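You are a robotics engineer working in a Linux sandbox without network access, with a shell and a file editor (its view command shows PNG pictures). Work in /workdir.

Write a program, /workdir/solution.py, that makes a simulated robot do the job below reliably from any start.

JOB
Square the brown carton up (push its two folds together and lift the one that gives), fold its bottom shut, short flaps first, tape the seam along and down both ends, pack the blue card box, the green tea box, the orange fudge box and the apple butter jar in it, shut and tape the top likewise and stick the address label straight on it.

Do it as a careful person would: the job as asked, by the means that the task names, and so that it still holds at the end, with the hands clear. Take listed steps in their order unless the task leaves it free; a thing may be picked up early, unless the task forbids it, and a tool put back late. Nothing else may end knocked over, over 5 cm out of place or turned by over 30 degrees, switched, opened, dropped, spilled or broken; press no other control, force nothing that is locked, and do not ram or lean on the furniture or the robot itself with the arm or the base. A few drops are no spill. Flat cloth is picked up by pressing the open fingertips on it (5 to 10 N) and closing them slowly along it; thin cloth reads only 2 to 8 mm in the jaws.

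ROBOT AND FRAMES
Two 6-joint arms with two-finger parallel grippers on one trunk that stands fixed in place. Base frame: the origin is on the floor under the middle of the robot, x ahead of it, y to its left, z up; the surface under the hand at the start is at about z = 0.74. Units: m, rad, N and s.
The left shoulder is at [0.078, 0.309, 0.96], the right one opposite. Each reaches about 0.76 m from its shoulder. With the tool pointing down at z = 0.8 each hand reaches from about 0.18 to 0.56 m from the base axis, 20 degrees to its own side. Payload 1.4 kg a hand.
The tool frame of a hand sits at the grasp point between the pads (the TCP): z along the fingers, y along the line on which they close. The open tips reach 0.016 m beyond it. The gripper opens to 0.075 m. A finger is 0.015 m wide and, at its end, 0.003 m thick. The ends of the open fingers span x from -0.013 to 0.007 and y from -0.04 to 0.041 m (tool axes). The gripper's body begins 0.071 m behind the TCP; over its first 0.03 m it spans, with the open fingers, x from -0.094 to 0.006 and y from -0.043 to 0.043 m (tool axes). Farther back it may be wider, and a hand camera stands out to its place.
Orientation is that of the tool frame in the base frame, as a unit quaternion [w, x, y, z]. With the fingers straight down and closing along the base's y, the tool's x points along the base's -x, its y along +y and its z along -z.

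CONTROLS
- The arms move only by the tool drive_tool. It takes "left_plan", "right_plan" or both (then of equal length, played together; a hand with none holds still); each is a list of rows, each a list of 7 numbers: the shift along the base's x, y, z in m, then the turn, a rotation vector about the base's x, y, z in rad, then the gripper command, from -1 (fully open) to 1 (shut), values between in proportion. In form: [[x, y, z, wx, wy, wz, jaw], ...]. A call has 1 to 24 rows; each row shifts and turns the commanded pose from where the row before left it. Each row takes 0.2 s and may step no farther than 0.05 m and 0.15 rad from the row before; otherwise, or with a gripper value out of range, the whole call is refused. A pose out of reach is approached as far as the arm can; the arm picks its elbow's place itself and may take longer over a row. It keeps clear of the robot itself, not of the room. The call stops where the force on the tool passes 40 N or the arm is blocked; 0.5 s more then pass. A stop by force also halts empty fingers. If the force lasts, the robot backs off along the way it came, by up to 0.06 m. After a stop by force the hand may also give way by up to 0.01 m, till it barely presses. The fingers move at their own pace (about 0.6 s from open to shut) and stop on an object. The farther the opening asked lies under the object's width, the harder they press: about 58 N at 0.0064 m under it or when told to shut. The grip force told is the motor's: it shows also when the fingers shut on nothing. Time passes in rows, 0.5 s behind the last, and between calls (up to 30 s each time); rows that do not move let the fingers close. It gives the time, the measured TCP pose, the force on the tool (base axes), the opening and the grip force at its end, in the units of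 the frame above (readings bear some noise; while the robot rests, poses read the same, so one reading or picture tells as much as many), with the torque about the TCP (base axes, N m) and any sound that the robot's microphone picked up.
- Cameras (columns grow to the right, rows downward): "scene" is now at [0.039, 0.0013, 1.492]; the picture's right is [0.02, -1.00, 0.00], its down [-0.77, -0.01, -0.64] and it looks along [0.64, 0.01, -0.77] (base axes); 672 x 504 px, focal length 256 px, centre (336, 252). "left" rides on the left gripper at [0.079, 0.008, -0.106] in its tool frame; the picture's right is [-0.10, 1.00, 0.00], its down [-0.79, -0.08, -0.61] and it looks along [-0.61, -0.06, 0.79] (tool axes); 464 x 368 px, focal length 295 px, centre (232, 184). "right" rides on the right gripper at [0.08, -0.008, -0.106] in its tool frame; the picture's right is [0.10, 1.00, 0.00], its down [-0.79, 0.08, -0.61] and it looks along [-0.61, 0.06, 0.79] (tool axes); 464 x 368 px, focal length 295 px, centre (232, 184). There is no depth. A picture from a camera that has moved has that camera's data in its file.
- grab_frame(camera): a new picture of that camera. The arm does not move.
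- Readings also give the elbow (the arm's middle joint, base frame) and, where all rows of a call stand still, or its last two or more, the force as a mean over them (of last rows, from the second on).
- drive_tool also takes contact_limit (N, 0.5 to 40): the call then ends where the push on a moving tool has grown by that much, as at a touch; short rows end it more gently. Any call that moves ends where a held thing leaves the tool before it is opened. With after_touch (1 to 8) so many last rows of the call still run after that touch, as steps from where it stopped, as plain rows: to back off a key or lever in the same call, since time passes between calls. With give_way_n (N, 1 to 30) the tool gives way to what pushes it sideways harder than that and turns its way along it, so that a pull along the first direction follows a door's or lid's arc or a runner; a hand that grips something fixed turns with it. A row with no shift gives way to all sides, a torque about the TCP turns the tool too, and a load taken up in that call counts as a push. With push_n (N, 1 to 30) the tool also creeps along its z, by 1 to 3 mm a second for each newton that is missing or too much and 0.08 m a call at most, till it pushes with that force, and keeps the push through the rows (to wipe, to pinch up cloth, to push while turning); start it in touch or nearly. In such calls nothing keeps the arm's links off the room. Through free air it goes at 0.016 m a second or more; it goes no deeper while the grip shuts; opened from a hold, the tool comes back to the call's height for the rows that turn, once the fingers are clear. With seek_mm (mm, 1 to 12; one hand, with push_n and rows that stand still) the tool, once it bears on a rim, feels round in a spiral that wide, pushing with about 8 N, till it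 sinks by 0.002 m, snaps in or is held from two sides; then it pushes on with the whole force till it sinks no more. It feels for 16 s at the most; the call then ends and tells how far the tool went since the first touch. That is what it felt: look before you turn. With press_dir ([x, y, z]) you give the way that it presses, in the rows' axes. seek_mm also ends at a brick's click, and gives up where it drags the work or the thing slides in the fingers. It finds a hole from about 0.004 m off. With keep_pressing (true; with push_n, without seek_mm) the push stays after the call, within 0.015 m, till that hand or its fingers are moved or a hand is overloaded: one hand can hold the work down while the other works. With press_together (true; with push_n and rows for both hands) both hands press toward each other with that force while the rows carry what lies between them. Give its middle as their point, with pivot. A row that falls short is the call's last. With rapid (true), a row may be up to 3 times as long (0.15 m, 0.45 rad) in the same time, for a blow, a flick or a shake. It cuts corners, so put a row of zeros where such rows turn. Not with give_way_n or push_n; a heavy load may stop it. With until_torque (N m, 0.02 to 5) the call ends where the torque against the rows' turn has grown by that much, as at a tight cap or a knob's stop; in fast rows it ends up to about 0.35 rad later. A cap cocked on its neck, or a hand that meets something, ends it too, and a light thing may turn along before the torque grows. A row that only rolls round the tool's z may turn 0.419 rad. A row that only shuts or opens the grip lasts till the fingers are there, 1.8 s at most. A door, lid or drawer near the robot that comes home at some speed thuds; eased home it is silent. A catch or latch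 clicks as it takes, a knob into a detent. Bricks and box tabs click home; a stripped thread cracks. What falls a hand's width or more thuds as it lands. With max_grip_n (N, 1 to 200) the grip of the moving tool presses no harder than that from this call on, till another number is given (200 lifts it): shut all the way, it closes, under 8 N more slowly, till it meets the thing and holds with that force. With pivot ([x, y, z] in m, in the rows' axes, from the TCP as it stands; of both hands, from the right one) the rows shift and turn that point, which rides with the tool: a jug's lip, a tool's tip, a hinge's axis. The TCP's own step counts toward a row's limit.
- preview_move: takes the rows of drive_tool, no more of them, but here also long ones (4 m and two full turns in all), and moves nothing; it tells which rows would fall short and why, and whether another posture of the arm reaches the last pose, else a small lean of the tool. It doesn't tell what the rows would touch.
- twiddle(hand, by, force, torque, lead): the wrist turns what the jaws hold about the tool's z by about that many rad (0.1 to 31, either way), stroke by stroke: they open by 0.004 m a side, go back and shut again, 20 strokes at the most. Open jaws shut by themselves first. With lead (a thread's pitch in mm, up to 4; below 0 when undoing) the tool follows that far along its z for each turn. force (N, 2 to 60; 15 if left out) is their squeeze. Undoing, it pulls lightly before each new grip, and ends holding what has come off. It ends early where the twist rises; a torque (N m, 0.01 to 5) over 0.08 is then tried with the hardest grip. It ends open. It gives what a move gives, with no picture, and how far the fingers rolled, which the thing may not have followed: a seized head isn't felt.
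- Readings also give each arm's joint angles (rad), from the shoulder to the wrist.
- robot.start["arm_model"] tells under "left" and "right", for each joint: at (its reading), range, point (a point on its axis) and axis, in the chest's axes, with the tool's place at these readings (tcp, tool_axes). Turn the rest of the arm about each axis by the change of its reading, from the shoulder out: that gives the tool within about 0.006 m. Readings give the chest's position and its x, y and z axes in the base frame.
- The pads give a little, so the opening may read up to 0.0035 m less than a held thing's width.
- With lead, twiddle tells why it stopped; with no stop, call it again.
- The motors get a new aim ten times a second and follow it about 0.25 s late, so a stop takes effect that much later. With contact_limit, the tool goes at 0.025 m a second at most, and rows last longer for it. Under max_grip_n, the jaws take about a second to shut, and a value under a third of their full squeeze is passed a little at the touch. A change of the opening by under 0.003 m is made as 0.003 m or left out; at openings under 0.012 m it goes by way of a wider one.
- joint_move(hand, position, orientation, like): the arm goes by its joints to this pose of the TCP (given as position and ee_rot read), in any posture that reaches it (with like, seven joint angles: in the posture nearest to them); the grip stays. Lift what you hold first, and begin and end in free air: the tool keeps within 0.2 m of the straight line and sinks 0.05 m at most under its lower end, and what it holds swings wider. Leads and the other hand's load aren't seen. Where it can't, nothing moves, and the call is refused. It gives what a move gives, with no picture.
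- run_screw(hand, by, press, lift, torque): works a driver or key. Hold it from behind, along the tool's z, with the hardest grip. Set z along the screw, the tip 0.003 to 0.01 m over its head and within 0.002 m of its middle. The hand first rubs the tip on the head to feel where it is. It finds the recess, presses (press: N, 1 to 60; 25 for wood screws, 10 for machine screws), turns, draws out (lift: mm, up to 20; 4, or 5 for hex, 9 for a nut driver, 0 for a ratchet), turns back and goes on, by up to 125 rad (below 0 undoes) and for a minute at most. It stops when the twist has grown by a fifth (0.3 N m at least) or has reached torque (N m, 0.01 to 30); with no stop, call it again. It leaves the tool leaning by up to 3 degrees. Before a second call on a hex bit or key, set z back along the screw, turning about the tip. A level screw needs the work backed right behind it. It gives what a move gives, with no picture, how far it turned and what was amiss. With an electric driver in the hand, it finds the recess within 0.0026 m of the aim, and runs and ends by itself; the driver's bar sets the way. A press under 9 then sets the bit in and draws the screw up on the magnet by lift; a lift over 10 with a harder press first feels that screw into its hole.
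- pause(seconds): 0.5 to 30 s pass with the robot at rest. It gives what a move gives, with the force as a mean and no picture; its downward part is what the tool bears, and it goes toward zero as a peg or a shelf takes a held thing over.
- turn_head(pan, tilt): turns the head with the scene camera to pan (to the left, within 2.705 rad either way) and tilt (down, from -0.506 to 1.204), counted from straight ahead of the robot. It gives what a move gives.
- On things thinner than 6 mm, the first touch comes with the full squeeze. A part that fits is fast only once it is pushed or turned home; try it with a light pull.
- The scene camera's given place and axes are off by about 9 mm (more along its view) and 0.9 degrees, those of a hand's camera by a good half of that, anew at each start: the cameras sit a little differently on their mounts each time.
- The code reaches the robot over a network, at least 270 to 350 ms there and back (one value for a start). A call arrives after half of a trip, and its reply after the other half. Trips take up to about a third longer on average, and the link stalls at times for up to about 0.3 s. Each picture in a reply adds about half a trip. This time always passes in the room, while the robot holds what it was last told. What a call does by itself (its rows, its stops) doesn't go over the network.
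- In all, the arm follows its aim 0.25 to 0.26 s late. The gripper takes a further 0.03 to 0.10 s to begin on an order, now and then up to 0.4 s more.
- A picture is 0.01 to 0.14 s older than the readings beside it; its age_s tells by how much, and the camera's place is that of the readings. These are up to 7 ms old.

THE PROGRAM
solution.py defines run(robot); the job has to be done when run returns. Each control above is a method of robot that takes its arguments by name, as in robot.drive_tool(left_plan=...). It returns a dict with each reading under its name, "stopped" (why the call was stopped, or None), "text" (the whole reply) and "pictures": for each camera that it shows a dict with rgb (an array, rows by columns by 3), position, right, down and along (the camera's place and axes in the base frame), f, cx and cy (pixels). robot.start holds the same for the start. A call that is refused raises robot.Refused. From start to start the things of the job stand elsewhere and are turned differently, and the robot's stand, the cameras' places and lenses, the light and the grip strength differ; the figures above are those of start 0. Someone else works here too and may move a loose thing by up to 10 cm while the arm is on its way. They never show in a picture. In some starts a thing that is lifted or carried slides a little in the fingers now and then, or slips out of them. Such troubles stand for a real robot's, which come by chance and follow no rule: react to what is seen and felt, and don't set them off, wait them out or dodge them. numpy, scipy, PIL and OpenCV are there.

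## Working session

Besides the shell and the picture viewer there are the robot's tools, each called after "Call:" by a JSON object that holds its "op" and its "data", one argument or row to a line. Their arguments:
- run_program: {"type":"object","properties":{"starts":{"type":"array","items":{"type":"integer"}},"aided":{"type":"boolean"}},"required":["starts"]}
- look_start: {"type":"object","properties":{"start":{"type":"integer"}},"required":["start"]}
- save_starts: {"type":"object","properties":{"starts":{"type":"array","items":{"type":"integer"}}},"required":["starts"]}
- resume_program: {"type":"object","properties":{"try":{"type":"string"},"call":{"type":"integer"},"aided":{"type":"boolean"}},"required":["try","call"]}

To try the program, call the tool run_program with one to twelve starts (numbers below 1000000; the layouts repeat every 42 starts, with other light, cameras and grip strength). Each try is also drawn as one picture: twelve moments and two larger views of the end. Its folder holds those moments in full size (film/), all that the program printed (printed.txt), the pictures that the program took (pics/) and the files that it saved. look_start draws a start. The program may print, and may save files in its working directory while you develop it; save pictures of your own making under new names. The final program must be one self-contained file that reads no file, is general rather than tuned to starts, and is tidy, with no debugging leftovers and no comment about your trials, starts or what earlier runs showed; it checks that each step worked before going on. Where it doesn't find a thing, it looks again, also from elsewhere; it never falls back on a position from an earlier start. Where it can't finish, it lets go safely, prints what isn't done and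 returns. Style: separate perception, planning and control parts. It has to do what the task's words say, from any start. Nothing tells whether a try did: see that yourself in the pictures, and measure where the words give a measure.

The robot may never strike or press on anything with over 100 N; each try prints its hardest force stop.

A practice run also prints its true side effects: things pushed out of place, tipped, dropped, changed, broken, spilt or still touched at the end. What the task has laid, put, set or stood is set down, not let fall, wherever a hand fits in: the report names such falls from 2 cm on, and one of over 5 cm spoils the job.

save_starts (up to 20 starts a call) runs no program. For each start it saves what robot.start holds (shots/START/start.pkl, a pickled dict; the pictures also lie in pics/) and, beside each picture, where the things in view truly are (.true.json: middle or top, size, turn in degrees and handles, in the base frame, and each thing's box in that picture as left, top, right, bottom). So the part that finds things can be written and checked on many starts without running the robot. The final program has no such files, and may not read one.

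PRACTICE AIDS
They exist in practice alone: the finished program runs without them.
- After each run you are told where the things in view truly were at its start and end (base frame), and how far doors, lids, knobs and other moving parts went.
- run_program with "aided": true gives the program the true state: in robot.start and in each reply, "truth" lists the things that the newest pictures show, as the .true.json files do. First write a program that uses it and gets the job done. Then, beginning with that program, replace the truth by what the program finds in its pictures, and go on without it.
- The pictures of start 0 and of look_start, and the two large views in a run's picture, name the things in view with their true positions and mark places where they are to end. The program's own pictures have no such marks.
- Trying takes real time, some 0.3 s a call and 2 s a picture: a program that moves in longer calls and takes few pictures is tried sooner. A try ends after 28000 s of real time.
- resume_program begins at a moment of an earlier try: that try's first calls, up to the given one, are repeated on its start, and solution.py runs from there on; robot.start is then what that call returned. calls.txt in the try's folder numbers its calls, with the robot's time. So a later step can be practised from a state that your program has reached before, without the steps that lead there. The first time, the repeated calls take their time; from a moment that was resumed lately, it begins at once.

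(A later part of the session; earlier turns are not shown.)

```bash
cd /workdir && cat src/80_job.py | sed -n 330,560p
```

```text
        target = replace(carton, x=target.x, y=target.y, yaw=target.yaw)
        take, slide, turn, leave = plan_steadying(carton, target, self.room(carton))
        self.go(take)
        self.eye.confirm(carton)
        driver.follow(take, step=0.012, every=3, steer=[RIGHT], guard=0.015)
        driver.settle(RIGHT)
        if not 0.001 < driver.grip(RIGHT, 0) < 0.007:
            raise Setback('the flap is not in the jaws')
        driver.follow(slide, step=0.01, every=6, steer=[RIGHT])
        driver.follow(turn, step=0.012, every=4, steer=[RIGHT])
        self.sprung['right'] = 20
        self.eye.carton([steadied(target)])
        return leave

    def folded(self, **sprung):
        self.sprung.update(sprung)
        self.scene.carton = replace(self.scene.carton, **dict.fromkeys(sprung, 90))

    def fold_short_flaps(self, place):
        """The left hand is left holding its flap down; the right one stays down by itself."""
        driver, scene = self.driver, self.scene
        let_go = self.steady(place) if scene.carton.left < 45 else None
        left_in, left_fold, left_hold, right_in, right_fold, bend, right_out = plan_short_flaps(
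            scene.carton, self.room(scene.carton), driver.here(RIGHT))
        self.go(left_in)
        driver.follow(left_in, step=0.015)
        driver.settle(LEFT, within=0.002)
        driver.bear(left_fold)
        self.folded(left=66)
        driver.follow(left_hold, step=0.004, guard=0.03)
        if let_go:
            driver.relax(RIGHT)
            driver.follow(let_go, step=0.008)
        if scene.carton.right < 90:
            self.go(right_in)
            driver.follow(right_in, step=0.015)
            driver.bear(right_fold)
            driver.follow(bend, step=0.014, every=1, steer=[RIGHT])
            driver.settle(RIGHT, within=0.004, tries=3)
            driver.pause(8)
            self.folded(right=90)
            driver.relax(RIGHT)
            driver.follow(right_out)
            self.park(RIGHT)
        self.eye.carton([scene.carton])

    def fold_long_flaps(self):
        """The left hand is left holding both down."""
        driver, carton = self.driver, self.scene.carton
        near_in, near_fold, near_hold, near_out, far_in, far_fold, hold = plan_long_flaps(
            carton, self.room(carton), driver.here(LEFT))
        if driver.is_parked(LEFT):
            self.go(far_in)
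        self.go(near_in)
        self.eye.confirm(carton)
        driver.follow(near_in, step=0.015)
        driver.bear(near_fold)
        self.folded(left=90, near=53)
        driver.follow(near_hold, step=0.004, every=2, press=[RIGHT])
        driver.relax(LEFT)
        driver.follow(far_in, step=0.012, every=3, steer=[LEFT])
        driver.bear(far_fold)
        self.folded(far=53)
        driver.follow(hold, step=0.004, every=2, press=[LEFT], guard=0.025)
        driver.relax(RIGHT)
        driver.follow(near_out)

    def fold(self, place):
        carton = self.look()
        if carton.near < 45:
            self.fold_short_flaps(place)
        if carton.far < 45:
            self.fold_long_flaps()

    def hold_flaps(self):
        """Get the gun ready and press the folded flaps down again."""
        scene = self.scene
        self.park()
        self.park_gun()
        carton = self.look(scene.carton, replace(scene.carton, **SHUT))
        hold, = plan_holding(carton, self.room(carton))
        self.go(hold)
        self.eye.confirm(carton)
        self.driver.follow(hold[:2], step=0.012)
        self.driver.settle(LEFT)
        self.driver.follow(hold[2:], step=0.004, every=3, steer=[LEFT], guard=0.03)
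        self.folded(near=53, far=53)

    def tape(self):
        driver, scene = self.driver, self.scene
        if not self.sprung:
            self.hold_flaps()
        self.park(RIGHT)
        view = self.eye.view()
        carton, gun = self.eye.carton([scene.carton], view), self.eye.thing(scene.gun, view)
        scene.gun = gun
        take, lift = plan_gun_lift(gun, self.room(gun))
        room = self.room(gun, carton)
        showing = plan_taping(carton, GUN_GRASP, room).paths[0]
        self.pick_up(gun, take, lift, Gun.HANDLE, 200)
        self.go(showing)
        self.roll_tape(plan_taping(carton, self.eye.gun_grasp(view), room))
        self.put_down(RIGHT)
        self.look()
        if not is_taped(self.eye.latest, scene.carton):
            raise Setback('the tape does not cover the seam')

    def roll_tape(self, plan):
        """Lay one strip. The roller feels for the first wall and the top, since the gun is long and the wrist soft."""
        driver = self.driver
        approach, touch, wall, corner, first, second, over, down, leave, press = plan

        def roll(path, **options):
            driver.follow(path, step=0.007, every=2, **{'press' if path.pushes.any() else 'steer': [RIGHT]}, **options)
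        driver.follow(approach, step=0.012, every=3, steer=[RIGHT])
        self.eye.confirm(self.scene.carton)
        driver.follow(touch, every=1, press=[RIGHT])
        felt = driver.felt(RIGHT)
        driver.heard.clear()
        roll(wall.shifted(felt))
        driver.relax(RIGHT)
        begun = 'rip' in driver.heard
        roll(corner.shifted(felt))
        roll(first.shifted(felt))
        self.sprung = {}
        driver.relax(LEFT)
        self.back_off(LEFT)
        self.go(press)
        driver.follow(press, step=0.008)
        roll(second.shifted(felt))
        felt = felt + driver.felt(RIGHT)
        roll(over.shifted(felt))
        whole = 'snap' not in driver.heard
        driver.heard.clear()
        roll(down.shifted(felt), until='snap')
        driver.relax(RIGHT)
        driver.follow(leave, step=0.015)
        driver.relax(LEFT)
        driver.follow(press[:1])
        if not (begun and whole):
            raise Setback('the tape has not stuck all the way')

    # ---- Packing and labelling ----

    def peek(self, thing):
        """A view from close above a thing's place, by the right hand's camera."""
        self.go(*plan_peek(thing.frame.origin, self.room()))
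        return self.eye.hand_view(RIGHT)

    def locate(self, good):
        """Where a good is on the table, or None if it is in the carton."""
        for look in (self.eye.view, lambda: self.peek(good)):
            with suppress(Setback):
                return self.eye.thing(good, look())
        if not is_packed(self.peek(self.scene.carton), good, self.scene.carton):
            raise Setback(f'the {good.name} is not to be seen')

    def fetch(self, good):
        """Bring a good to where the right hand can take it, and tell where it has got to."""
        try:
            passing = plan_passing(good, self.scene)
        except Setback:
            self.clear(STAGE, good)
            passing = plan_passing(good, self.scene)
        self.move(good, *passing)
        return self.scene.goods[good.name]

    def pack(self, name):
        scene, carton = self.scene, self.look()
        good = scene.goods[name] = self.locate(scene.goods[name])
        if good:
            try:
                plan = plan_packing(good, carton, self.room(good, carton))
            except Setback:
                good = self.fetch(good)
                plan = plan_packing(good, carton, self.room(good, carton))
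            take, lift, way_in, way_out = plan
            self.pick_up(good, take, lift, good.size[1], self.GOODS_GRIP)
            self.go(way_in)
            self.eye.confirm(carton)
            self.put_down(RIGHT, way_in, way_out)
            if not is_packed(self.eye.hand_view(RIGHT), good, carton):
                raise Setback(f'the {name} is not in the carton')
        del scene.goods[name]

    def lay_label(self, carton):
        driver, scene = self.driver, self.scene
        feeder = scene.feeder = self.eye.thing(scene.feeder)
        if not is_loaded(self.eye.latest, feeder):
            raise Setback('the label is not to be seen')
        take, draw, lay, leave, dab = plan_labelling(feeder, carton, self.room(feeder, carton))
        self.go(take)
        self.eye.confirm(feeder)
        driver.follow(take[:2])
        driver.settle(LEFT)
        driver.follow(take[2:], step=0.008, every=2, steer=[LEFT], guard=0.015)
        driver.grip(LEFT, 0, self.LABEL_GRIP)
        driver.follow(draw, step=0.01)
        self.go(lay)
        self.eye.confirm(carton)
        if is_loaded(self.eye.latest, feeder):
            raise Setback('the label has stayed on the feeder')
        driver.follow(lay, step=0.008, every=2, steer=[LEFT])
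        self.go(dab)
        driver.follow(dab[:4], step=0.008)
        driver.grip(LEFT, leave.gaps[0])
        driver.follow(leave, step=0.01)
        driver.follow(dab[4:], step=0.01)

    def label(self):
        carton = self.look()
        if not find_label(self.eye.latest, carton):
            self.lay_label(carton)
            carton = self.look()
        label = find_label(self.eye.latest, carton)
        if not label:
            raise Setback('the label is not on the carton')
        dabs, = plan_smoothing(label, carton, self.room(carton))
        self.go(dabs)
        self.eye.confirm(carton)
        self.driver.follow(dabs, step=0.012)
        if abs(label.yaw - carton.yaw) > 8:
            print('The label is not quite straight.')


def run(robot):
    Job(robot).run()
```

```bash
cd /workdir && cat src/60_scripts.py | sed -n 1,330p
```

```text
# ======================================================================================
# Planning: the moves of each step
# ======================================================================================

UNKNOWN_ROOM = Room([BASE.box((0.1, -1, 0), (1.2, 1, 0.83)), BASE.box((0.56, -0.6, 0), (1.2, 0.1, 1.02))], [])


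def posture(arm, joints):
    return Path(arm, *arm.chain(joints)[:2], spot=NIL)


def showing_postures(arm, view, room):
    """Postures in which the shut fingers' tip is seen, clear of the arm, against a plain ground."""
    random = np.random.default_rng(0)
    tips = random.uniform((0.24, -0.2, 0.86), (0.52, 0.42, 1.0), (12000, 3)) * (1, arm.side, 1) + (0, -0.1, 0)
    turns = Rotation.random(len(tips), random).as_matrix()
    joints, margin = arm.solve(tips - turns @ TIP, turns)
    fine = (margin > 0.15) & (turns[:, 2, 2] < 0) & view.plain()[view.pixels(tips)]
    joints, rays = joints[fine], (view.origin - tips[fine]) / length(view.origin - tips[fine])[:, None]
    centres, radii = arm.balls(joints)
    apart = length(np.cross(centres - tips[fine, None], rays[:, None])) - radii
    return joints[(apart[:, FINGER_BALLS:].min(1) > 0.022) & (room.clearance(arm, joints) > 0.04)]


def plan_retreat(here, room):
    """A short, straight way into the open that comes no nearer to anything."""
    back, up, near, distance = choices((0, 0.5, 1), (0.2, 1), (0, 0.5), (0.06, 0.11, 0.16))
    ways = vectors(-near, 0, up) - back[..., None] * here.turns[0][:, 2]
    path = here.shifted(ways * (distance * np.linspace(0, 1, 6) / length(ways))[..., None])
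    joints, margin = path.joints()
    clear = room.solid().clearance(here.arm, joints, here.gaps[0], here.held)
    costs = (0.04 * distance[:, 0] + 2 * (clear[:, 0] - clear.min(1)) + np.maximum(0.05 - clear[:, -1], 0)
             + 0.002 * np.abs(back - up + near)[:, 0] + np.maximum(0.03 - margin[:, 1:].min(1), 0))
    return path[costs.argmin(), -1:]


def tilted(lean, left=0.0, roll=0.0):
    """Tool axes: straight down, rolled, then tilted to point to the left and away from the robot."""
    return Ry(-lean) @ Rx(left) @ Rz(roll) @ DOWN


def downward(force):
    return vectors(0, 0, -np.asarray(force))


def plan_peek(point, room):
    """The right hand's camera looks steeply down at a point, past the fingers."""
    camera, sight = V(0.08, -0.008, -0.106), V(-0.385, 0.04, 0.922)
    turns = tilted(*choices((-20, 0, 20, 40), (-20, 0, 20), range(-90, 91, 45)))
    return choose(12 * (1 + (turns @ sight)[..., 2]), (room, Path(RIGHT, point, turns, OPEN, spot=camera + 0.34 * sight)))


def plan_drag(flat, target, room, arms=ARMS):
    """Slide the flat carton under a fingertip of each hand or, less exactly, under both of one hand."""
    frames = flat.toward(target, V(0, 0, 0, 0.25, 0.5, 0.75, 1, 1, 1))
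    points = frames.place(flat.frame.local(flat.points())[:, None])
    space = room.space(points).min(0)
    if space.min() < min(space[0], space[-1], 0.01) - 0.002:
        raise Setback('there is no room to slide the carton')
    above = V(0.052, 0.008, 0, 0, 0, 0, 0, 0.008, 0.052)
    heights, pressing = 0.008 + above + (above > 0) * Carton.WIDE * sind(flat.shear - 2), above == 0
    both = len(arms) - 1
    lean, over, roll, x, inward = choices((0, 15, 28), (0, 20 * both), V(-45, 0, 45) * both, (-0.07, -0.01, 0.05), (-0.02, 0.04))
    plan = Plan(moved=[points])
    for arm in arms:
        path = Path(arm, vectors(x, (0.15 * both - inward) * arm.side - 0.08, heights), tilted(lean, -arm.side * over, roll),
                    0 if both else OPEN, downward((7 if both else 13) * pressing)).within(frames)
        plan += choose((lean / 25) ** 2 + (over / 25) ** 2 + (roll / 100) ** 2 + 3 * abs(x) + 5 * abs(inward),
                       (room.beside(*plan), path))
    return plan


NUDGE = 0.008                           # how far the left fingertip pushes the carton as it finds the ledge


def plan_squaring(flat, room, most=137):
    """The left fingertip pins the ledge of the lower flap; the right one pushes the far fold up."""
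    lead = -Carton.WALL / 2 - Carton.FLAP
    lean, left, y = choices((30, 26, 22, 18), (-20, -30, -40, -48), (-0.02, 0.005, 0.025))
    turn = Rx(left) @ tilted(lean, 0, -90)

    def pin(ahead, heights, pushes=NIL):
        return room, Path(LEFT, vectors(lead + np.array(ahead), y, heights), turn, 0, pushes).within(flat.frame)
    plan = choose(((30 - lean) / 5) ** 1.5 + ((left + 20) / 40) ** 2 + 15 * (y + 0.02),      # upright, the hand is in the flaps' way
                  pin(-0.015, V(0.06, 0.006, 0), downward([0, 0, 12])),
                  pin([-0.015, NUDGE + 0.004], 0.006),
                  pin([NUDGE + 0.004], 0.003, downward(12)),
                  pin([0.012, -0.005, -0.008, -0.02], V(0.007, 0.03, 0.12, 0.19)))

    lean, roll = choices((0, -8, 8, 16), (0, -25, 25))
    shared = room.beside(plan.paths[2])

    def fold(shear, clear=0.0, force=0.0):
        over = ramp(shear, 100, 130)
        y = -0.11 - 0.16 * cosd(shear) - 0.0035 * sind(shear) + over * 0.015 * cosd(shear) - 0.002 * (1 - over)
        z = 0.0035 + 0.16 * sind(shear) - 0.0035 * cosd(shear) - over * 0.015 * sind(shear) - 0.012 * (1 - over)
        points = vectors(lead + 0.02 + 0.06 * over, y - clear, np.maximum(z, 0) + np.maximum(clear - 0.015, 0) * 3)
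        return shared, Path(RIGHT, points, tilted(lean, 22, roll), 0, vectors(0, force, 0)).within(flat.frame)
    start = flat.shear if flat.shear > 12 else 0.0
    arc = np.r_[start + V(2, 5, 8, 12, 16), np.arange(start + 22, most, 8), most]
    plan += choose((lean / 10) ** 2 + (roll / 25) ** 2,
                   fold(start, V(0.035, 0.015, 0.011, -0.004), V(0, 0, 0, 6 if start == 0 else 0)),
                   fold(arc, 0, np.interp(arc, (0, 20, 60), (6, 5, 1.5))),
                   fold(np.r_[np.linspace(most, 75, 7), 75], V(0, 0, 0, 0, 0, 0, 0, 0.025)))
    shapes = np.vstack([replace(flat, shear=shear).points() for shear in (2, 60, 100, most)])
    return plan + sweep(room, shapes + flat.frame.along(NUDGE, 0, 0))


def plan_raising(tube, target, room, first=28):
    """The left hand hooks the upper lead flap of the lying carton, pinches it and stands the carton on its tail."""
    tail = Carton.WALL / 2 + (0.002 if tube.tail_shut else Carton.FLAP)
    long, high = tail + Carton.WALL / 2 + Carton.FLAP, Carton.WIDE + Carton.CARD
    askew, last, along = choices((0, 25, 38, 50), (88, 81), (0, 0.04))
    hinge = vectors(Carton.FLAP - long, along, high - Carton.CARD / 2)
    turn = Rz(-askew) @ tilted(90, 0, -90)

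    def tipped(angles, shares, lift=0.0):
        """Frames on the edge on which the carton stands."""
        frames = tube.toward(target, shares)
        return frames.child(vectors(tail * (1 - shares) - high / 2 * shares, 0, lift), Ry(angles))

    def slack(angles):
        """The lift that keeps the tail off the table even if it lags."""
        lagging = np.clip(heading(V(high, long, 0)), angles - 16, angles)
        return 0.008 + long * (sind(lagging) - sind(angles)) + high * (cosd(lagging) - cosd(angles))

    def phase(angles, shares, lift=0.0, over=0.0, back=0.0, gap=OPEN):
        """The hand tips from its first to its last pitch; beyond that the flap bends."""
        edge = tipped(angles, shares, lift).place(hinge) + tipped(np.minimum(angles, last), shares).along(-Carton.FLAP, 0, 0)
        points = vectors(0.012, 0, over) - np.asarray(back)[..., None] * turn[..., 2]
        return room, Path(LEFT, points, turn, gap, spot=NIL).within(Frame(edge, tipped(np.clip(angles, first, last), shares).axes))
    parts = np.linspace(0, 1, 7)
    gaps = np.interp(parts, (0, 0.5, 1), (OPEN, 0.022, 0.014))      # narrow before the carton topples by itself
    rising, shares = first + (last - first) * parts, sind(90 * parts)
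    plan = choose((askew / 55) ** 2 + (88 - last) / 7 + 12 * along,
                  phase(0, 0, over=V(0.02, 0.025), back=V(0.06, 0)),
                  phase(first * parts, 0, over=gaps / 2 - 0.0015, gap=gaps),
                  phase(first, 0, over=0.002, gap=0),
                  phase(rising, shares, slack(rising), gap=0),
                  phase(last + (90 - last) * parts, 1, slack(last) * (1 - parts) - 0.006 * parts, gap=0),
                  phase(90, 1, over=0.012, back=V(0, 0.045)))
    body = tube.frame.child(V(tail, 0, 0)).local(tube.points())
    return plan + sweep(room, tipped(np.r_[first / 2, first + (90 - first) * parts], np.r_[0, shares]).place(body[:, None]))


def plan_ends(frames, room, rise=0.05):
    """Clamp the carton's end walls between the edges of the outer pads and take it through frames."""
    plan = Plan()
    first, last = (Frame(frames.origin[i], frames.axes[i]) for i in (0, -1))
    for arm in ARMS:
        inward, lean = choices((35, 28, 42), range(-10, 61, 10))

        def phase(frame, out, up=0.0, force=0.0):
            return room, Path(arm, vectors(0, arm.side * (Carton.LONG / 2 + 0.0018 + out), up),
                              tilted(lean, -arm.side * inward), OPEN, vectors(0, -arm.side * force, 0.13 * force),
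                              (0, arm.side * OPEN / 2, 0.014)).within(frame)
        plan += choose((inward - 35) ** 2 / 100 + (lean / 70) ** 2,
                       phase(first, V(0.03, 0.015, 0, 0), V(rise, 0, 0, 0), V(0, 0, 0, 5)),
                       phase(frames, 0, 0, 5),
                       phase(last, V(0, 0.015, 0.03), V(0, 0, rise)))
        room = room.beside(plan.paths[1])
    return plan


def plan_tumble(carton, tube, room):
    """Lift the carton by its upper near corners, so that it swings over, and lay it on its far wall."""
    angles = np.arange(0, 91, 7.5)
    shares = ramp(angles, 5, 45)
    half = (Carton.WIDE + Carton.CARD) / 2
    lift = np.interp(angles, (0, 15, 40, 50, 85, 90), (0, 0.01, 0.01, -0.003, -0.003, 0))
    pivots = carton.toward(tube, shares).child(
        vectors(half * (1 - shares) - (Carton.WALL / 2 + Carton.FLAP) * shares, 0, lift))
    tipped = pivots.child(NIL, Ry(angles))
    grips = Frame(tipped.at(0.022 - 2 * half, 0, carton.rim.origin[2] - TABLE_Z - 0.02), pivots.axes)
    body = carton.frame.child(V(half, 0, 0)).local(carton.points())
    return plan_ends(grips, room) + sweep(room, tipped.place(body[:, None]))


def plan_shift(carton, target, room):
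    """Slide the shut carton along the table."""
    frames = carton.toward(target, np.linspace(0, 1, 5))
    return (plan_ends(frames.child(V(0, 0, carton.rim.origin[2] - TABLE_Z - 0.025)), room)
            + sweep(room, frames.place(carton.frame.local(carton.points())[:, None])))


def flap_keys(outward, rest, angles, lever, along, clear=0.005, force=1.0):
    """Points, in the rim's frame, and pushes of a fingertip behind the flap that rests on the given side."""
    short = outward[1] != 0
    hinge = outward * (Carton.LONG if short else Carton.WIDE) / 2 - short * 0.004 * UP
    angles, lever, along, clear, force = (np.asarray(value, float)[..., None]
                                          for value in (angles, lever, along, clear, force))
    blade, back = cosd(angles) * UP - sind(angles) * outward, cosd(angles) * outward + sind(angles) * UP
    moment = (0.12 + 0.1 * np.radians(angles)) * (1 if short else 1.7) * ramp(angles - rest, -3, 12)
    push = force * moment / lever * (0.15 * ramp(angles, 90, 60) * blade - back)    # lest the tip slide to the hinge
    return hinge + along * np.abs(np.cross(outward, UP)) + lever * blade + clear * back, push


NEAR, FAR, TO_LEFT, TO_RIGHT = V(-1, 0, 0), V(1, 0, 0), V(0, 1, 0), V(0, -1, 0)


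def steadied(carton):
    return replace(carton, shear=90, right=38)


def plan_steadying(carton, target, room):
    """The right hand pinches its short flap, slides the carton to its place and folds the flap part way.

    That keeps the carton square; pushed on its flaps alone, it would fold flat again.
    """
    lean, along = choices((15, 5, 25), (0, -0.02, 0.02))
    frames = carton.toward(target, np.linspace(0, 1, 4)).child(carton.frame.local(carton.rim.origin))

    def phase(rim, angle, gap, rise=0.0):
        flap = rim.child(V(0, -Carton.LONG / 2, -0.004), Rx(-angle))
        return Path(RIGHT, vectors(along, 0, Carton.FLAP - 0.011 + rise), tilted(lean), gap, spot=NIL).within(flap)
    boxes = replace(target, near=0, far=0).boxes()
    placed = room.touching(*boxes[:5], boxes[6])
    return (choose(((lean - 15) / 20) ** 2,
                   (room.touching(*carton.boxes()), phase(carton.rim, carton.right, 0.06, V(0.045, 0))),
                   (room, phase(frames, carton.right, 0)),
                   (placed, phase(target.rim, V(12, 24, 36, 48, steadied(target).right), 0)),
                   (placed, phase(target.rim, V(33, 29), 0.03, V(0, 0.045))))
            + sweep(room, frames.place(carton.rim.local(carton.points())[:, None])))


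HOLD_GAP = 0.056


def plan_short_flaps(carton, room, *beside):
    """The left hand, astride the far flap, folds its short flap and holds it; the right bends its one well over."""
    rim, boxes = carton.rim, replace(carton, near=0, far=0).boxes()
    room = room.touching(*boxes[:4], boxes[4])
    askew, last = choices((0, -7, 7), (70, 64))

    def left(angle, clear=0.004, force=1.0, outside=0.012, extra=NIL):
        lever = np.interp(angle, (0, 90), (0.062, 0.047))
        points, pushes = flap_keys(TO_LEFT, carton.left, angle, lever, Carton.WIDE / 2 + outside - HOLD_GAP, clear, force)
        turn = Rz(askew) @ tilted(0, -60 - (last - 60) * ramp(angle, 0, 90), -90)
        return room.beside(*beside), Path(LEFT, points, turn, HOLD_GAP, pushes + extra, (0.003, -HOLD_GAP / 2, 0.016)).within(rim)
    angles = np.linspace(-6, 90, 11)
    plan = choose((askew / 7) ** 2 + (70 - last) / 4, left(V(-6, -6), V(0.045, 0.015)), left(angles),
                  left(V(102), force=0, outside=0.005, extra=downward(15)))

    lean, inward, upright, roll = choices((15, 30, 45), (45, 32, 20), (8, 18), (90, 70, 50))
    shared = room.touching(boxes[6]).beside(plan.paths[2])

    def right(angle, clear=0.005, force=1.0, shift=NIL):
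        share = np.interp(angle, (0, 90, 140), (0, 0.6, 1))
        lever = np.interp(angle, (100, 150), (0.055, 0.062))
        points, pushes = flap_keys(TO_RIGHT, 24, angle, lever, share * (upright - 8) / 500, clear, force)
        turn = tilted(lean + (upright - lean) * share, inward + (10 - inward) * ramp(angle, 30, 140), roll)
        return shared, Path(RIGHT, points + shift, turn, 0, pushes).within(rim)
    return plan + choose((lean / 60) ** 2 + ((45 - inward) / 25) ** 2 + ((90 - roll) / 50) ** 2,
                         right(V(10, 10), V(0.025, 0.012), 0, shift=np.outer((0.04, 0), UP)),
                         right(angles[2:]),
                         right(np.arange(100, 157, 8)),
                         right(V(145, 125, 100, 80, 70), V(0.005, 0.005, 0.005, 0.005, 0.03), 0))


def plan_long_flaps(carton, room, *beside):
    """The right hand folds the near flap and stays astride its edge; the left folds the far one and holds both."""
    rim, boxes = carton.rim, replace(carton, far=0).boxes()
    angles = np.r_[-6, np.arange(0, 91, 10)]
    left_by, = choices((0, 10, -10, -20))
    shared = room.touching(*boxes[:4], boxes[6]).beside(*beside)

    def right(angle, clear=0.003, force=1.0, extra=NIL, shift=NIL):
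        lever = np.interp(angle, (30, 90), (0.063, 0.05))
        points, pushes = flap_keys(NEAR, carton.near, angle, lever, np.interp(angle, (35, 90), (0.03, 0.0)), clear, force)
        return shared, Path(RIGHT, points + shift, Rz(left_by) @ tilted(45, 0, 90), OPEN, pushes + extra,
                            (0, -OPEN / 2, 0.016)).within(rim)
    plan = choose((left_by / 12) ** 2,
                  right(V(-6, -6), V(0.035, 0.015), shift=np.outer((0.04, 0), UP)),
                  right(angles),
                  right(V(90), 0.002, 0, downward(14)),
                  right(V(90, 90), V(0.01, 0.05), 0, shift=np.outer((0.005, 0.03), NEAR)))

    askew, left_by = choices((0, -15, 15, -30), (-48, -40, -56))
    shared = room.touching(*boxes[:4]).beside(plan.paths[2])

    def left(angle, clear=0.003, force=1.0, extra=NIL):
        points, pushes = flap_keys(FAR, carton.far, angle, 0.057, 0.06, clear, force)
        return shared, Path(LEFT, points, Rz(askew) @ tilted(0, left_by, -90), HOLD_GAP,
                            pushes + extra, (0, HOLD_GAP / 2, 0.016)).within(rim)
    plan += choose((askew / 20) ** 2 + ((left_by + 48) / 12) ** 2,
                   left(V(-6), 0.01), left(angles), left(V(90), 0.002, 0, downward(17)))
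    hold = plan.paths[-1]
    plan.paths[-1] = replace(hold, points=hold.tcp() + hold.turns @ TIP, spot=TIP)
    return plan


def plan_holding(carton, room):
    """The left hand presses down the long flaps, which have sprung back."""
    askew, left_by = choices((0, -15, 15, -30), (-48, -40, -56))
    path = Path(LEFT, vectors(-0.002, 0.06, V(0.085, 0.05, 0.002)), Rz(askew) @ tilted(0, left_by, -90), HOLD_GAP,
                downward([0, 0, 17])).within(carton.rim)
    return choose((askew / 20) ** 2 + ((left_by + 48) / 12) ** 2, (room.touching(*carton.boxes()[:4]), path))


GUN_GRASP = Frame(V(-0.197, 0.0325, Gun.MIDDLE - 0.004), tilted(8, 0, 180))
GUN_GAP = 0.062


def in_hand(thing, grasp):
    """Points of a thing in the frame of the tool that has it by the given grasp."""
    return grasp.local(thing.frame.local(thing.points(0.06)))


def grasping(arm, frame, grasp, gap, *rises):
    """The tool at a grasp of the thing with the given frame, raised by each of the heights."""
    return Path(arm, grasp.origin, grasp.axes, gap, spot=NIL).within(frame).shifted(np.outer(rises, UP))


def plan_gun_lift(gun, room):
    """Take the gun by its handle, as it is held for taping."""
    grasp = Frame(GUN_GRASP.origin[None, None], GUN_GRASP.axes)
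    held = in_hand(gun, GUN_GRASP)
    return choose([0], (room.touching(*gun.boxes()[1:]), grasping(RIGHT, gun.frame, grasp, GUN_GAP, 0.09, 0)),
                  (room, replace(grasping(RIGHT, gun.frame, grasp, 0, 0.02, 0.1), held=held)))


def plan_gun_slide(gun, target, room):
    """Slide the gun along the table by its handle."""
    roll, lean = choices((0, 180), (10, 22, 35))
    grasp = Frame(GUN_GRASP.origin + vectors(-0.03 * (roll == 0), 0, 0), tilted(lean, 0, roll))
    frames = gun.toward(target, np.linspace(0, 1, 9))
    return (choose((lean / 30) ** 2, (room.touching(*gun.boxes()[1:]), grasping(RIGHT, gun.frame, grasp, GUN_GAP, 0.09, 0)),
                   (room, grasping(RIGHT, frames, grasp, 0, 0.002)),
                   (room, grasping(RIGHT, target.frame, grasp, GUN_GAP, 0, 0.09)))
            + sweep(room, frames.place(gun.frame.local(gun.points(0.03))[:, None])[:, 1:]))
```

```bash
cd /workdir && cat src/60_scripts.py | sed -n 330,480p && cat src/65_places.py
```

```text
            + sweep(room, frames.place(gun.frame.local(gun.points(0.03))[:, None])[:, 1:]))


def plan_gun_pull(gun, room):
    """Reach over the handle of a gun that is too far off and draw it nearer."""
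    lean, askew = choices((20, 30, 40, 50), (0, -15, 15))
    handle = gun.handle().at(0.03, 0, 0)
    side = -np.sign(gun.frame.local(RIGHT.root)[1])
    turn = Rz(heading(handle - RIGHT.root) + askew) @ tilted(lean)
    across = side * (0.012 + sind(lean) / cosd(lean) * V(-0.01, 0.024, 0.024, 0.024, -0.01)
                     + V(0.014, 0.014, -0.05, -0.038, -0.038))
    path = Path(RIGHT, handle + gun.frame.along(0, across, V(0.045, -0.008, -0.008, -0.008, 0.045)), turn)
    return choose((lean / 30) ** 2 + (askew / 20) ** 2, (room.touching(*gun.boxes()), path[:, :2]), (room, path[:, 2:]))


def plan_taping(carton, grasp, room):
    """Roll the tape up the right wall, along the seam and down the left wall, where it is cut."""
    rim, top = carton.rim, replace(carton, near=90, right=90, far=90, left=90).boxes()[:8]
    wall = Carton.LONG / 2 + 0.015
    upright = np.array([(0, 0, -1), (0, -1, 0), (-1, 0, 0)], float)
    held = in_hand(Gun(0, 0, 0), grasp)
    room = room.touching(*top)
    lowest, = choices((45, 48, 55))

    def phase(*keys):
        y, z, share, sideways, down = np.array(keys, float).T
        turn = Rx((lowest - 92) * share + 2) @ upright @ grasp.axes
        return room, Path(RIGHT, vectors(0, y, z), turn, 0, vectors(0, sideways, -down),
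                          grasp.local(Gun.MIDDLE * UP), held).within(rim)
    plan = choose((lowest - 45) / 2,
                  phase((-wall - 0.035, 0.03, 0, 0, 0), (-wall - 0.03, -0.05, 0, 0, 0), (-wall - 0.008, -0.053, 0, 0, 0)),
                  phase(*[(-wall, -0.053, 0, 1.5, 0)] * 2),
                  phase((-wall, -0.053, 0, 4.5, 0), (-wall, -0.011, 0, 4.5, 0)),
                  phase((-wall - 0.004, -0.008, 0, 0, 0), (-wall - 0.004, 0.012, 0, 0, 0), (-0.118, 0.02, 0, 0, 0),
                        (-0.105, 0.02, 0, 0, 0)),
                  phase((-0.105, 0.014, 0, 0, 6), (-0.03, 0.014, 0.05, 0, 6)),
                  phase((0.08, 0.014, 0.8, 0, 6), (0.098, 0.014, 0.8, 0, 6), (0.098, 0.014, 0.8, 0, 1.5)),
                  phase((0.1, 0.018, 0.8, 0, 0), (0.122, 0.018, 0.85, 0, 0), (wall + 0.006, 0.005, 0.9, 0, 0),
                        (wall + 0.006, -0.008, 1, 0, 0)),
                  phase((wall, -0.008, 1, -4.5, 0), (wall, -0.05, 1, -4.5, 0), (wall, -0.05, 0.65, -4.5, 0)),
                  phase((wall + 0.015, -0.04, 0.8, 0, 0), (wall + 0.015, 0.05, 0.6, 0, 0), (-0.12, 0.06, 0, 0, 0)))

    toward, tilt, roll, y = choices((45, 30, 60, 75), (45, 60), range(0, 360, 45), (0.05, 0.02))
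    press = Path(LEFT, vectors(0.06, y, V(0.035, 0.008, 0.002)), Rz(toward) @ tilted(-tilt, 0, roll), 0,
                 downward([0, 0, 20])).within(rim)
    gun = plan.paths[4][-1:] + plan.paths[5][:1] + plan.paths[7][1:2]
    return plan + choose(10 * (0.05 - y) + (tilt - 45) / 50, (room.beside(gun.divided([4, 3]), plan.paths[8]), press))


def good_grasp(good, spin, lean, left=0.0, deepest=0.022):
    depth = min(good.size[2] - 0.004, deepest) - 0.03 * np.abs(sind(left)) * (good.size[2] < 0.03)
    turn = Rz(spin) @ tilted(lean, left)
    return Frame(vectors(0, 0, good.size[2] - depth) - turn @ TIP, turn)


def with_held(plan, good):
    """The plan of taking a good and carrying it, with the good in the hand on its middle paths."""
    take = plan.paths[0]
    held = Frame(take.tcp()[-1], take.turns[-1]).local(good.points(0.03))
    plan.paths[1:-1] = [replace(path, held=held) for path in plan.paths[1:-1]]
    return plan


def plan_move(arm, good, target, room):
    """Take a good across its width and set it down elsewhere. Jaws that come askew turn it square."""
    leans = (0, 15, 30, 45, -15, -30, -45)
    spin, lean, askew, left = (choices(range(0, 360, 30), leans, [0], [0]) if good.round
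                               else choices((0, 180), leans, (0, -18, 18), (0, -8, 8)))
    meeting, grasp = good_grasp(good, spin + askew, lean, left), good_grasp(good, spin, lean, left)
    gap = min(OPEN, good.size[1] + 0.024)
    plan = choose((lean / 30) ** 2 + (askew / 12) ** 2 + (left / 6) ** 2,
                  (room, grasping(arm, good.frame, meeting, gap, 0.07, 0)),
                  (room, grasping(arm, good.frame, meeting, 0, 0.07)),
                  (room, grasping(arm, target.frame, grasp, 0, 0.07, 0)),
                  (room, grasping(arm, target.frame, grasp, gap, 0, 0.07)))
    return with_held(plan, good) + sweep(room, target.points())


# The goods go into two stacks, which leave room for the right short flap to be bent inward.
# For each: how far beyond the seam its middle is, how much the hand leans, and what it lies on.
STOWAGE = {'blue card box': (0.04, 20, None), 'green tea box': (-0.032, 0, None),
           'orange fudge box': (-0.032, 0, 'green tea box'), 'apple butter jar': (0.042, 16, 'blue card box')}
PACKING_DEPTH = 0.014


def plan_stowing(good, carton, room):
    """The right hand, which fits the carton only lengthwise, enters at the middle and goes over to a wall."""
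    across, lean, under = STOWAGE[good.name]
    floor = 0.008 + sum(below.size[2] for below in GOODS if below.name == under) + good.size[1] / 2 * sind(lean)
    over = Carton.WALL + Carton.FLAP + 0.025 - floor
    grasp = good_grasp(good, np.zeros((1, 1)), 0, deepest=PACKING_DEPTH)

    def phase(gap, shares, rises):
        leans = lean * np.interp(rises, (0.07, over), (1, 0.4))
        frames = carton.frame.child(vectors(across * shares, 0.01, floor + rises), Ry(-leans) @ Rz(-90))
        return room, grasping(RIGHT, frames, grasp, gap, 0)
    return choose([0], phase(0, V(0.3, 0.4, 1, 1), V(over, 0.07, 0.03, 0)),
                  phase(good.size[1] + 0.01, V(1, 1, 0.4, 0.3) - V(0, 0.01, 0, 0) * lean, V(0, 0.025, 0.07, over)))


def plan_packing(good, carton, room):
    """Take a good from the table and stow it."""
    spin, = choices(range(0, 360, 30) if good.round else (0, 180))
    grasp, outside = good_grasp(good, spin, 0, deepest=PACKING_DEPTH), room.holding(*carton.boxes())
    plan = choose(0 * spin, (outside, grasping(RIGHT, good.frame, grasp, min(OPEN, good.size[1] + 0.024), 0.07, 0)),
                  (outside, grasping(RIGHT, good.frame, grasp, 0, 0.07)))
    return with_held(plan + plan_stowing(good, carton, room), good)


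def plan_labelling(feeder, carton, room):
    """The left hand draws the label off and lays it beside the seam; the right holds it while the left lets go."""
    rim, top = carton.rim.child(V(0, 0, Carton.CARD / 2)), carton.boxes()
    askew, roll, half, lean = choices((0, 15, -15, 30, -30, 45), (-90, 90), (-1, 1), (78, 68, 58))
    hold = vectors(-LABEL[0] / 2 + 0.016, 0.018 * sind(askew) * 2, 0)

    def at_feeder(gap, back, up):
        turn = Rz(-askew) @ tilted(lean, 0, roll)
        points = hold + vectors(-np.array(back) * cosd(askew), np.array(back) * sind(askew), up)
        return room.holding(*top).touching(feeder.boxes()[0]), Path(LEFT, points, turn, gap).within(feeder.label())

    def at_carton(gap, back, up):
        label = rim.child(vectors(0.032 * half, 0.008, 0), Rz(-90))
        points = hold + vectors(-np.array(back) * cosd(askew), np.array(back) * sind(askew), up)
        return (room.holding(feeder.boxes()[0]).touching(*top),
                Path(LEFT, points, Rz(-askew) @ tilted(68, 0, roll), gap).within(label))
    plan = choose((askew / 15) ** 2 + (roll > 0) / 2 + ((78 - lean) / 10) ** 2,
                  at_feeder(0.026, (0.05, 0.036, 0), (0.03, 0, 0)),
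                  at_feeder(0, (0.01, 0.03, 0.05, 0.05), (0.003, 0.013, 0.043, 0.11)),
                  at_carton(0, (-0.014, -0.014, -0.008, -0.003, 0), (0.11, 0.068, 0.04, 0.02, 0.007)),
                  at_carton(0.009, (0, 0.03, 0.06), (0.011, 0.014, 0.06)))
    laid = plan.paths[2][-1:]
    spot = rim.at(np.sign(rim.local(laid.points[0])[0]) * 0.032, -0.025, 0)
    return plan + plan_dabs([spot], room.holding(feeder.boxes()[0]).touching(*top).beside(laid))


def plan_dabs(spots, room):
    """The right hand's shut fingers press on one spot after another; rubbing would drag the carton along."""
    lean, left, roll = choices((15, 30, 40, -30), (0, 15), (0, 45, 90, -45, -90))
    points = np.concatenate([spot + np.outer((0.018, 0.002, 0, 0, 0.002, 0.018), UP) for spot in spots])
    points[[0, -1], 2] += 0.025
    path = Path(RIGHT, points, tilted(lean, left, roll), 0, downward(np.tile((0, 0, 7, 8, 0, 0), len(spots))))
    return choose((lean / 60) ** 2, (room, path))


def plan_smoothing(label, carton, room):
    """Press the label down all over, from its middle outward."""
    along, across = np.repeat((-0.015, -0.045, 0.015, 0.045), 2), 0.022 * V(1, -1, -1, 1, 1, -1, -1, 1)
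    return plan_dabs(label.frame.at(across, along, Carton.WALL + Carton.CARD), room.touching(*carton.boxes()))

# ======================================================================================
# Planning: where each step is done
# ======================================================================================

SHUT = dict(near=90.0, right=90.0, far=90.0, left=90.0)
STAGE = np.array([(0.33, 0.06, TABLE_Z, 0.085)])        # where the left hand passes goods to the right


def around(thing, xs, ys, yaws, scales=(0.05, 0.05, 15)):
    """Other places for a thing, each with a cost that grows with its distance."""
    return [(np.sum((V(x - thing.x, y - thing.y, yaw - thing.yaw) / scales) ** 2),
             replace(thing, x=x, y=y, yaw=yaw)) for x in xs for y in ys for yaw in yaws]


def resting(table, points, least):
    if table.inset(points).min() < least:
        raise Setback('the place is too near the table\'s edge')


def in_the_way(thing, needed, margin=0.02):
    """Whether a thing comes near any of some balls (x, y, z, radius)."""
    return min((box.distance(needed[:, :3]) - needed[:, 3]).min() for box in thing.boxes()) < margin


def plan_sealing(carton, table, room):
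    """Closing and taping the upper end of the standing carton."""
    resting(table, carton.panels()[:4].reshape(-1, 3), -0.005)
    plan = plan_steadying(carton, carton, room)
    short = plan_short_flaps(carton, room, plan.paths[2][-1:])
    return plan + short + plan_long_flaps(carton, room, short.paths[2]) + plan_taping(carton, GUN_GRASP, room)


@dataclass
class Places:
    """The carton as it is to lie or stand for each stage, and the space that the work needs."""
    flat: Carton
    upturned: Carton
    lying: Carton
    upright: Carton
    needed: np.ndarray


def choose_places(scene):
    """Places for all stages, as if the goods and the gun were out of the way."""
    table, start = scene.table, scene.carton
    loose = [start, scene.gun, *scene.goods.values()]
    room = scene.room(*loose)
    xs, ys = np.arange(0.345, 0.53, 0.015), np.arange(-0.25, -0.02, 0.02)

    def squaring(flat):
        resting(table, flat.frame.at(V(-0.146, -0.111), V(0, -0.29), 0), 0.012)
        plan = sweep(room, flat.points()) + plan_squaring(flat, room)
        plan += plan_raising(replace(flat, x=flat.x + NUDGE + 0.004, shear=90), upturned, room)
        return plan if flat is start else plan + plan_drag(start, flat, room)

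    def turning(tube):
        resting(table, tube.frame.at(-0.131, V(-0.112, 0.112), 0), 0.008)
        return plan_tumble(replace(upturned, **SHUT), tube, room) + plan_raising(tube, upright, room)

    def at_bottom(carton):
        later = plan_tumble(replace(carton, **SHUT), Carton(0.48, -0.12, 5), Room([], []))
        return plan_sealing(carton, table, room) + Plan(cost=later.cost)

    def at_top(carton):
        later = (plan_stowing(GOODS[1], carton, room)
                 + plan_labelling(scene.feeder, replace(carton, **SHUT), scene.room(scene.feeder, *loose)))
        return plan_sealing(carton, table, room) + Plan(cost=later.cost)

    work = Carton(0.43, -0.13, 30, standing=True, shear=90)
    upturned, bottom = cheapest(around(work, xs, ys, (22, 28, 34, 40), (0.08, 0.08, 20)), at_bottom, 25)
    upright, top = cheapest(around(replace(work, tail_shut=True), xs, ys, (22, 28, 34, 40), (0.08, 0.08, 20)), at_top, 25)
    lying, turn = cheapest(around(Carton(0.46, -0.13, 10, shear=90, tail_shut=True), xs, ys, (-10, 0, 10, 20),
                                  (0.08, 0.08, 30)), turning, 15)
    options = around(replace(start, x=0.45, y=-0.14, yaw=0), np.arange(0.395, 0.53, 0.01), np.arange(-0.29, -0.02, 0.02),
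                     range(-20, 16, 5), (0.1, 0.1, 25))
    options = [(cost + (max(flat.y - table.y - 0.14, 0) / 0.04) ** 2, flat) for cost, flat in [(-1.5, start)] + options]
    flat, square = cheapest(options, squaring, 30)
    needed = (square + bottom + turn + top).swept()
    return Places(flat, upturned, lying, upright, needed[needed[:, 2] - needed[:, 3] < TABLE_Z + 0.09])


def plan_gun_parking(scene, places):
    """The nearest place for the gun where it is out of the way and can be taken up for taping."""
    gun, room = scene.gun, scene.room(scene.gun)
    later = scene.room(scene.gun, scene.carton).holding(*places.upturned.boxes())

    def parking(target):
        resting(scene.table, target.frame.place(np.array([NIL, Gun.ROLL, Gun.CENTRE])), 0.04)
        if in_the_way(target, places.needed):
            raise Setback('there is no place for the tape gun')
        plan = plan_gun_lift(target, later)
        return Plan(cost=plan.cost) + (Plan() if target is gun else plan_gun_slide(gun, target, room))
    options = around(gun, np.arange(0.4, 0.7, 0.025), np.arange(-0.66, -0.4, 0.025), range(10, 71, 10), (0.15, 0.15, 60))
    return cheapest([(-2, gun)] + options, parking)


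def plan_gun_return(gun, home, room):
    """The place nearest to where the gun first lay to which it can be slid back."""
    options = [(share, Gun(*(V(*astuple(home)) * (1 - share) + V(*astuple(gun)) * share))) for share in np.linspace(0, 1, 9)]
    return cheapest(options, lambda target: plan_gun_slide(gun, target, room), 1)[0]


def plan_clearing(good, scene, needed):
    """The nearest place for a good that is out of the way, and the move there."""
    room = scene.room(good)

    def clearing(target, margin):
        resting(scene.table, target.points(), margin / 3)
        if room.space(target.points()).min() < margin + 0.005 or in_the_way(target, needed, margin):
            raise Setback(f'there is no place for the {good.name}')
        return by_either_hand(lambda arm: plan_move(arm, good, target, room))
    options = around(good, np.arange(0.23, 0.68, 0.02), np.arange(-0.02, 0.46, 0.02), good.yaw + good.turns(45), (0.2, 0.2, 120))
    with suppress(Setback):
        return cheapest(options, lambda target: clearing(target, 0.03), 6)
    return cheapest(options, lambda target: clearing(target, 0.015), 12)


def plan_passing(good, scene):
    """A place from which the right hand can pack a good, and the move there."""
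    room = scene.room(good)

    def passing(target):
        resting(scene.table, target.points(), 0.005)
        if room.space(target.points()).min() < 0.025:
            raise Setback(f'there is no place for the {good.name}')
        onward = Plan(cost=plan_packing(target, scene.carton, scene.room(good, scene.carton)).cost)
        return by_either_hand(lambda arm: plan_move(arm, good, target, room)) + onward
    yaws = good.yaw + good.turns(30)
    return cheapest(around(replace(good, x=0.32, y=0.09), np.arange(0.24, 0.5, 0.025), np.arange(-0.04, 0.2, 0.025),
                           yaws, (0.08, 0.06, 150)), passing, 12)
```

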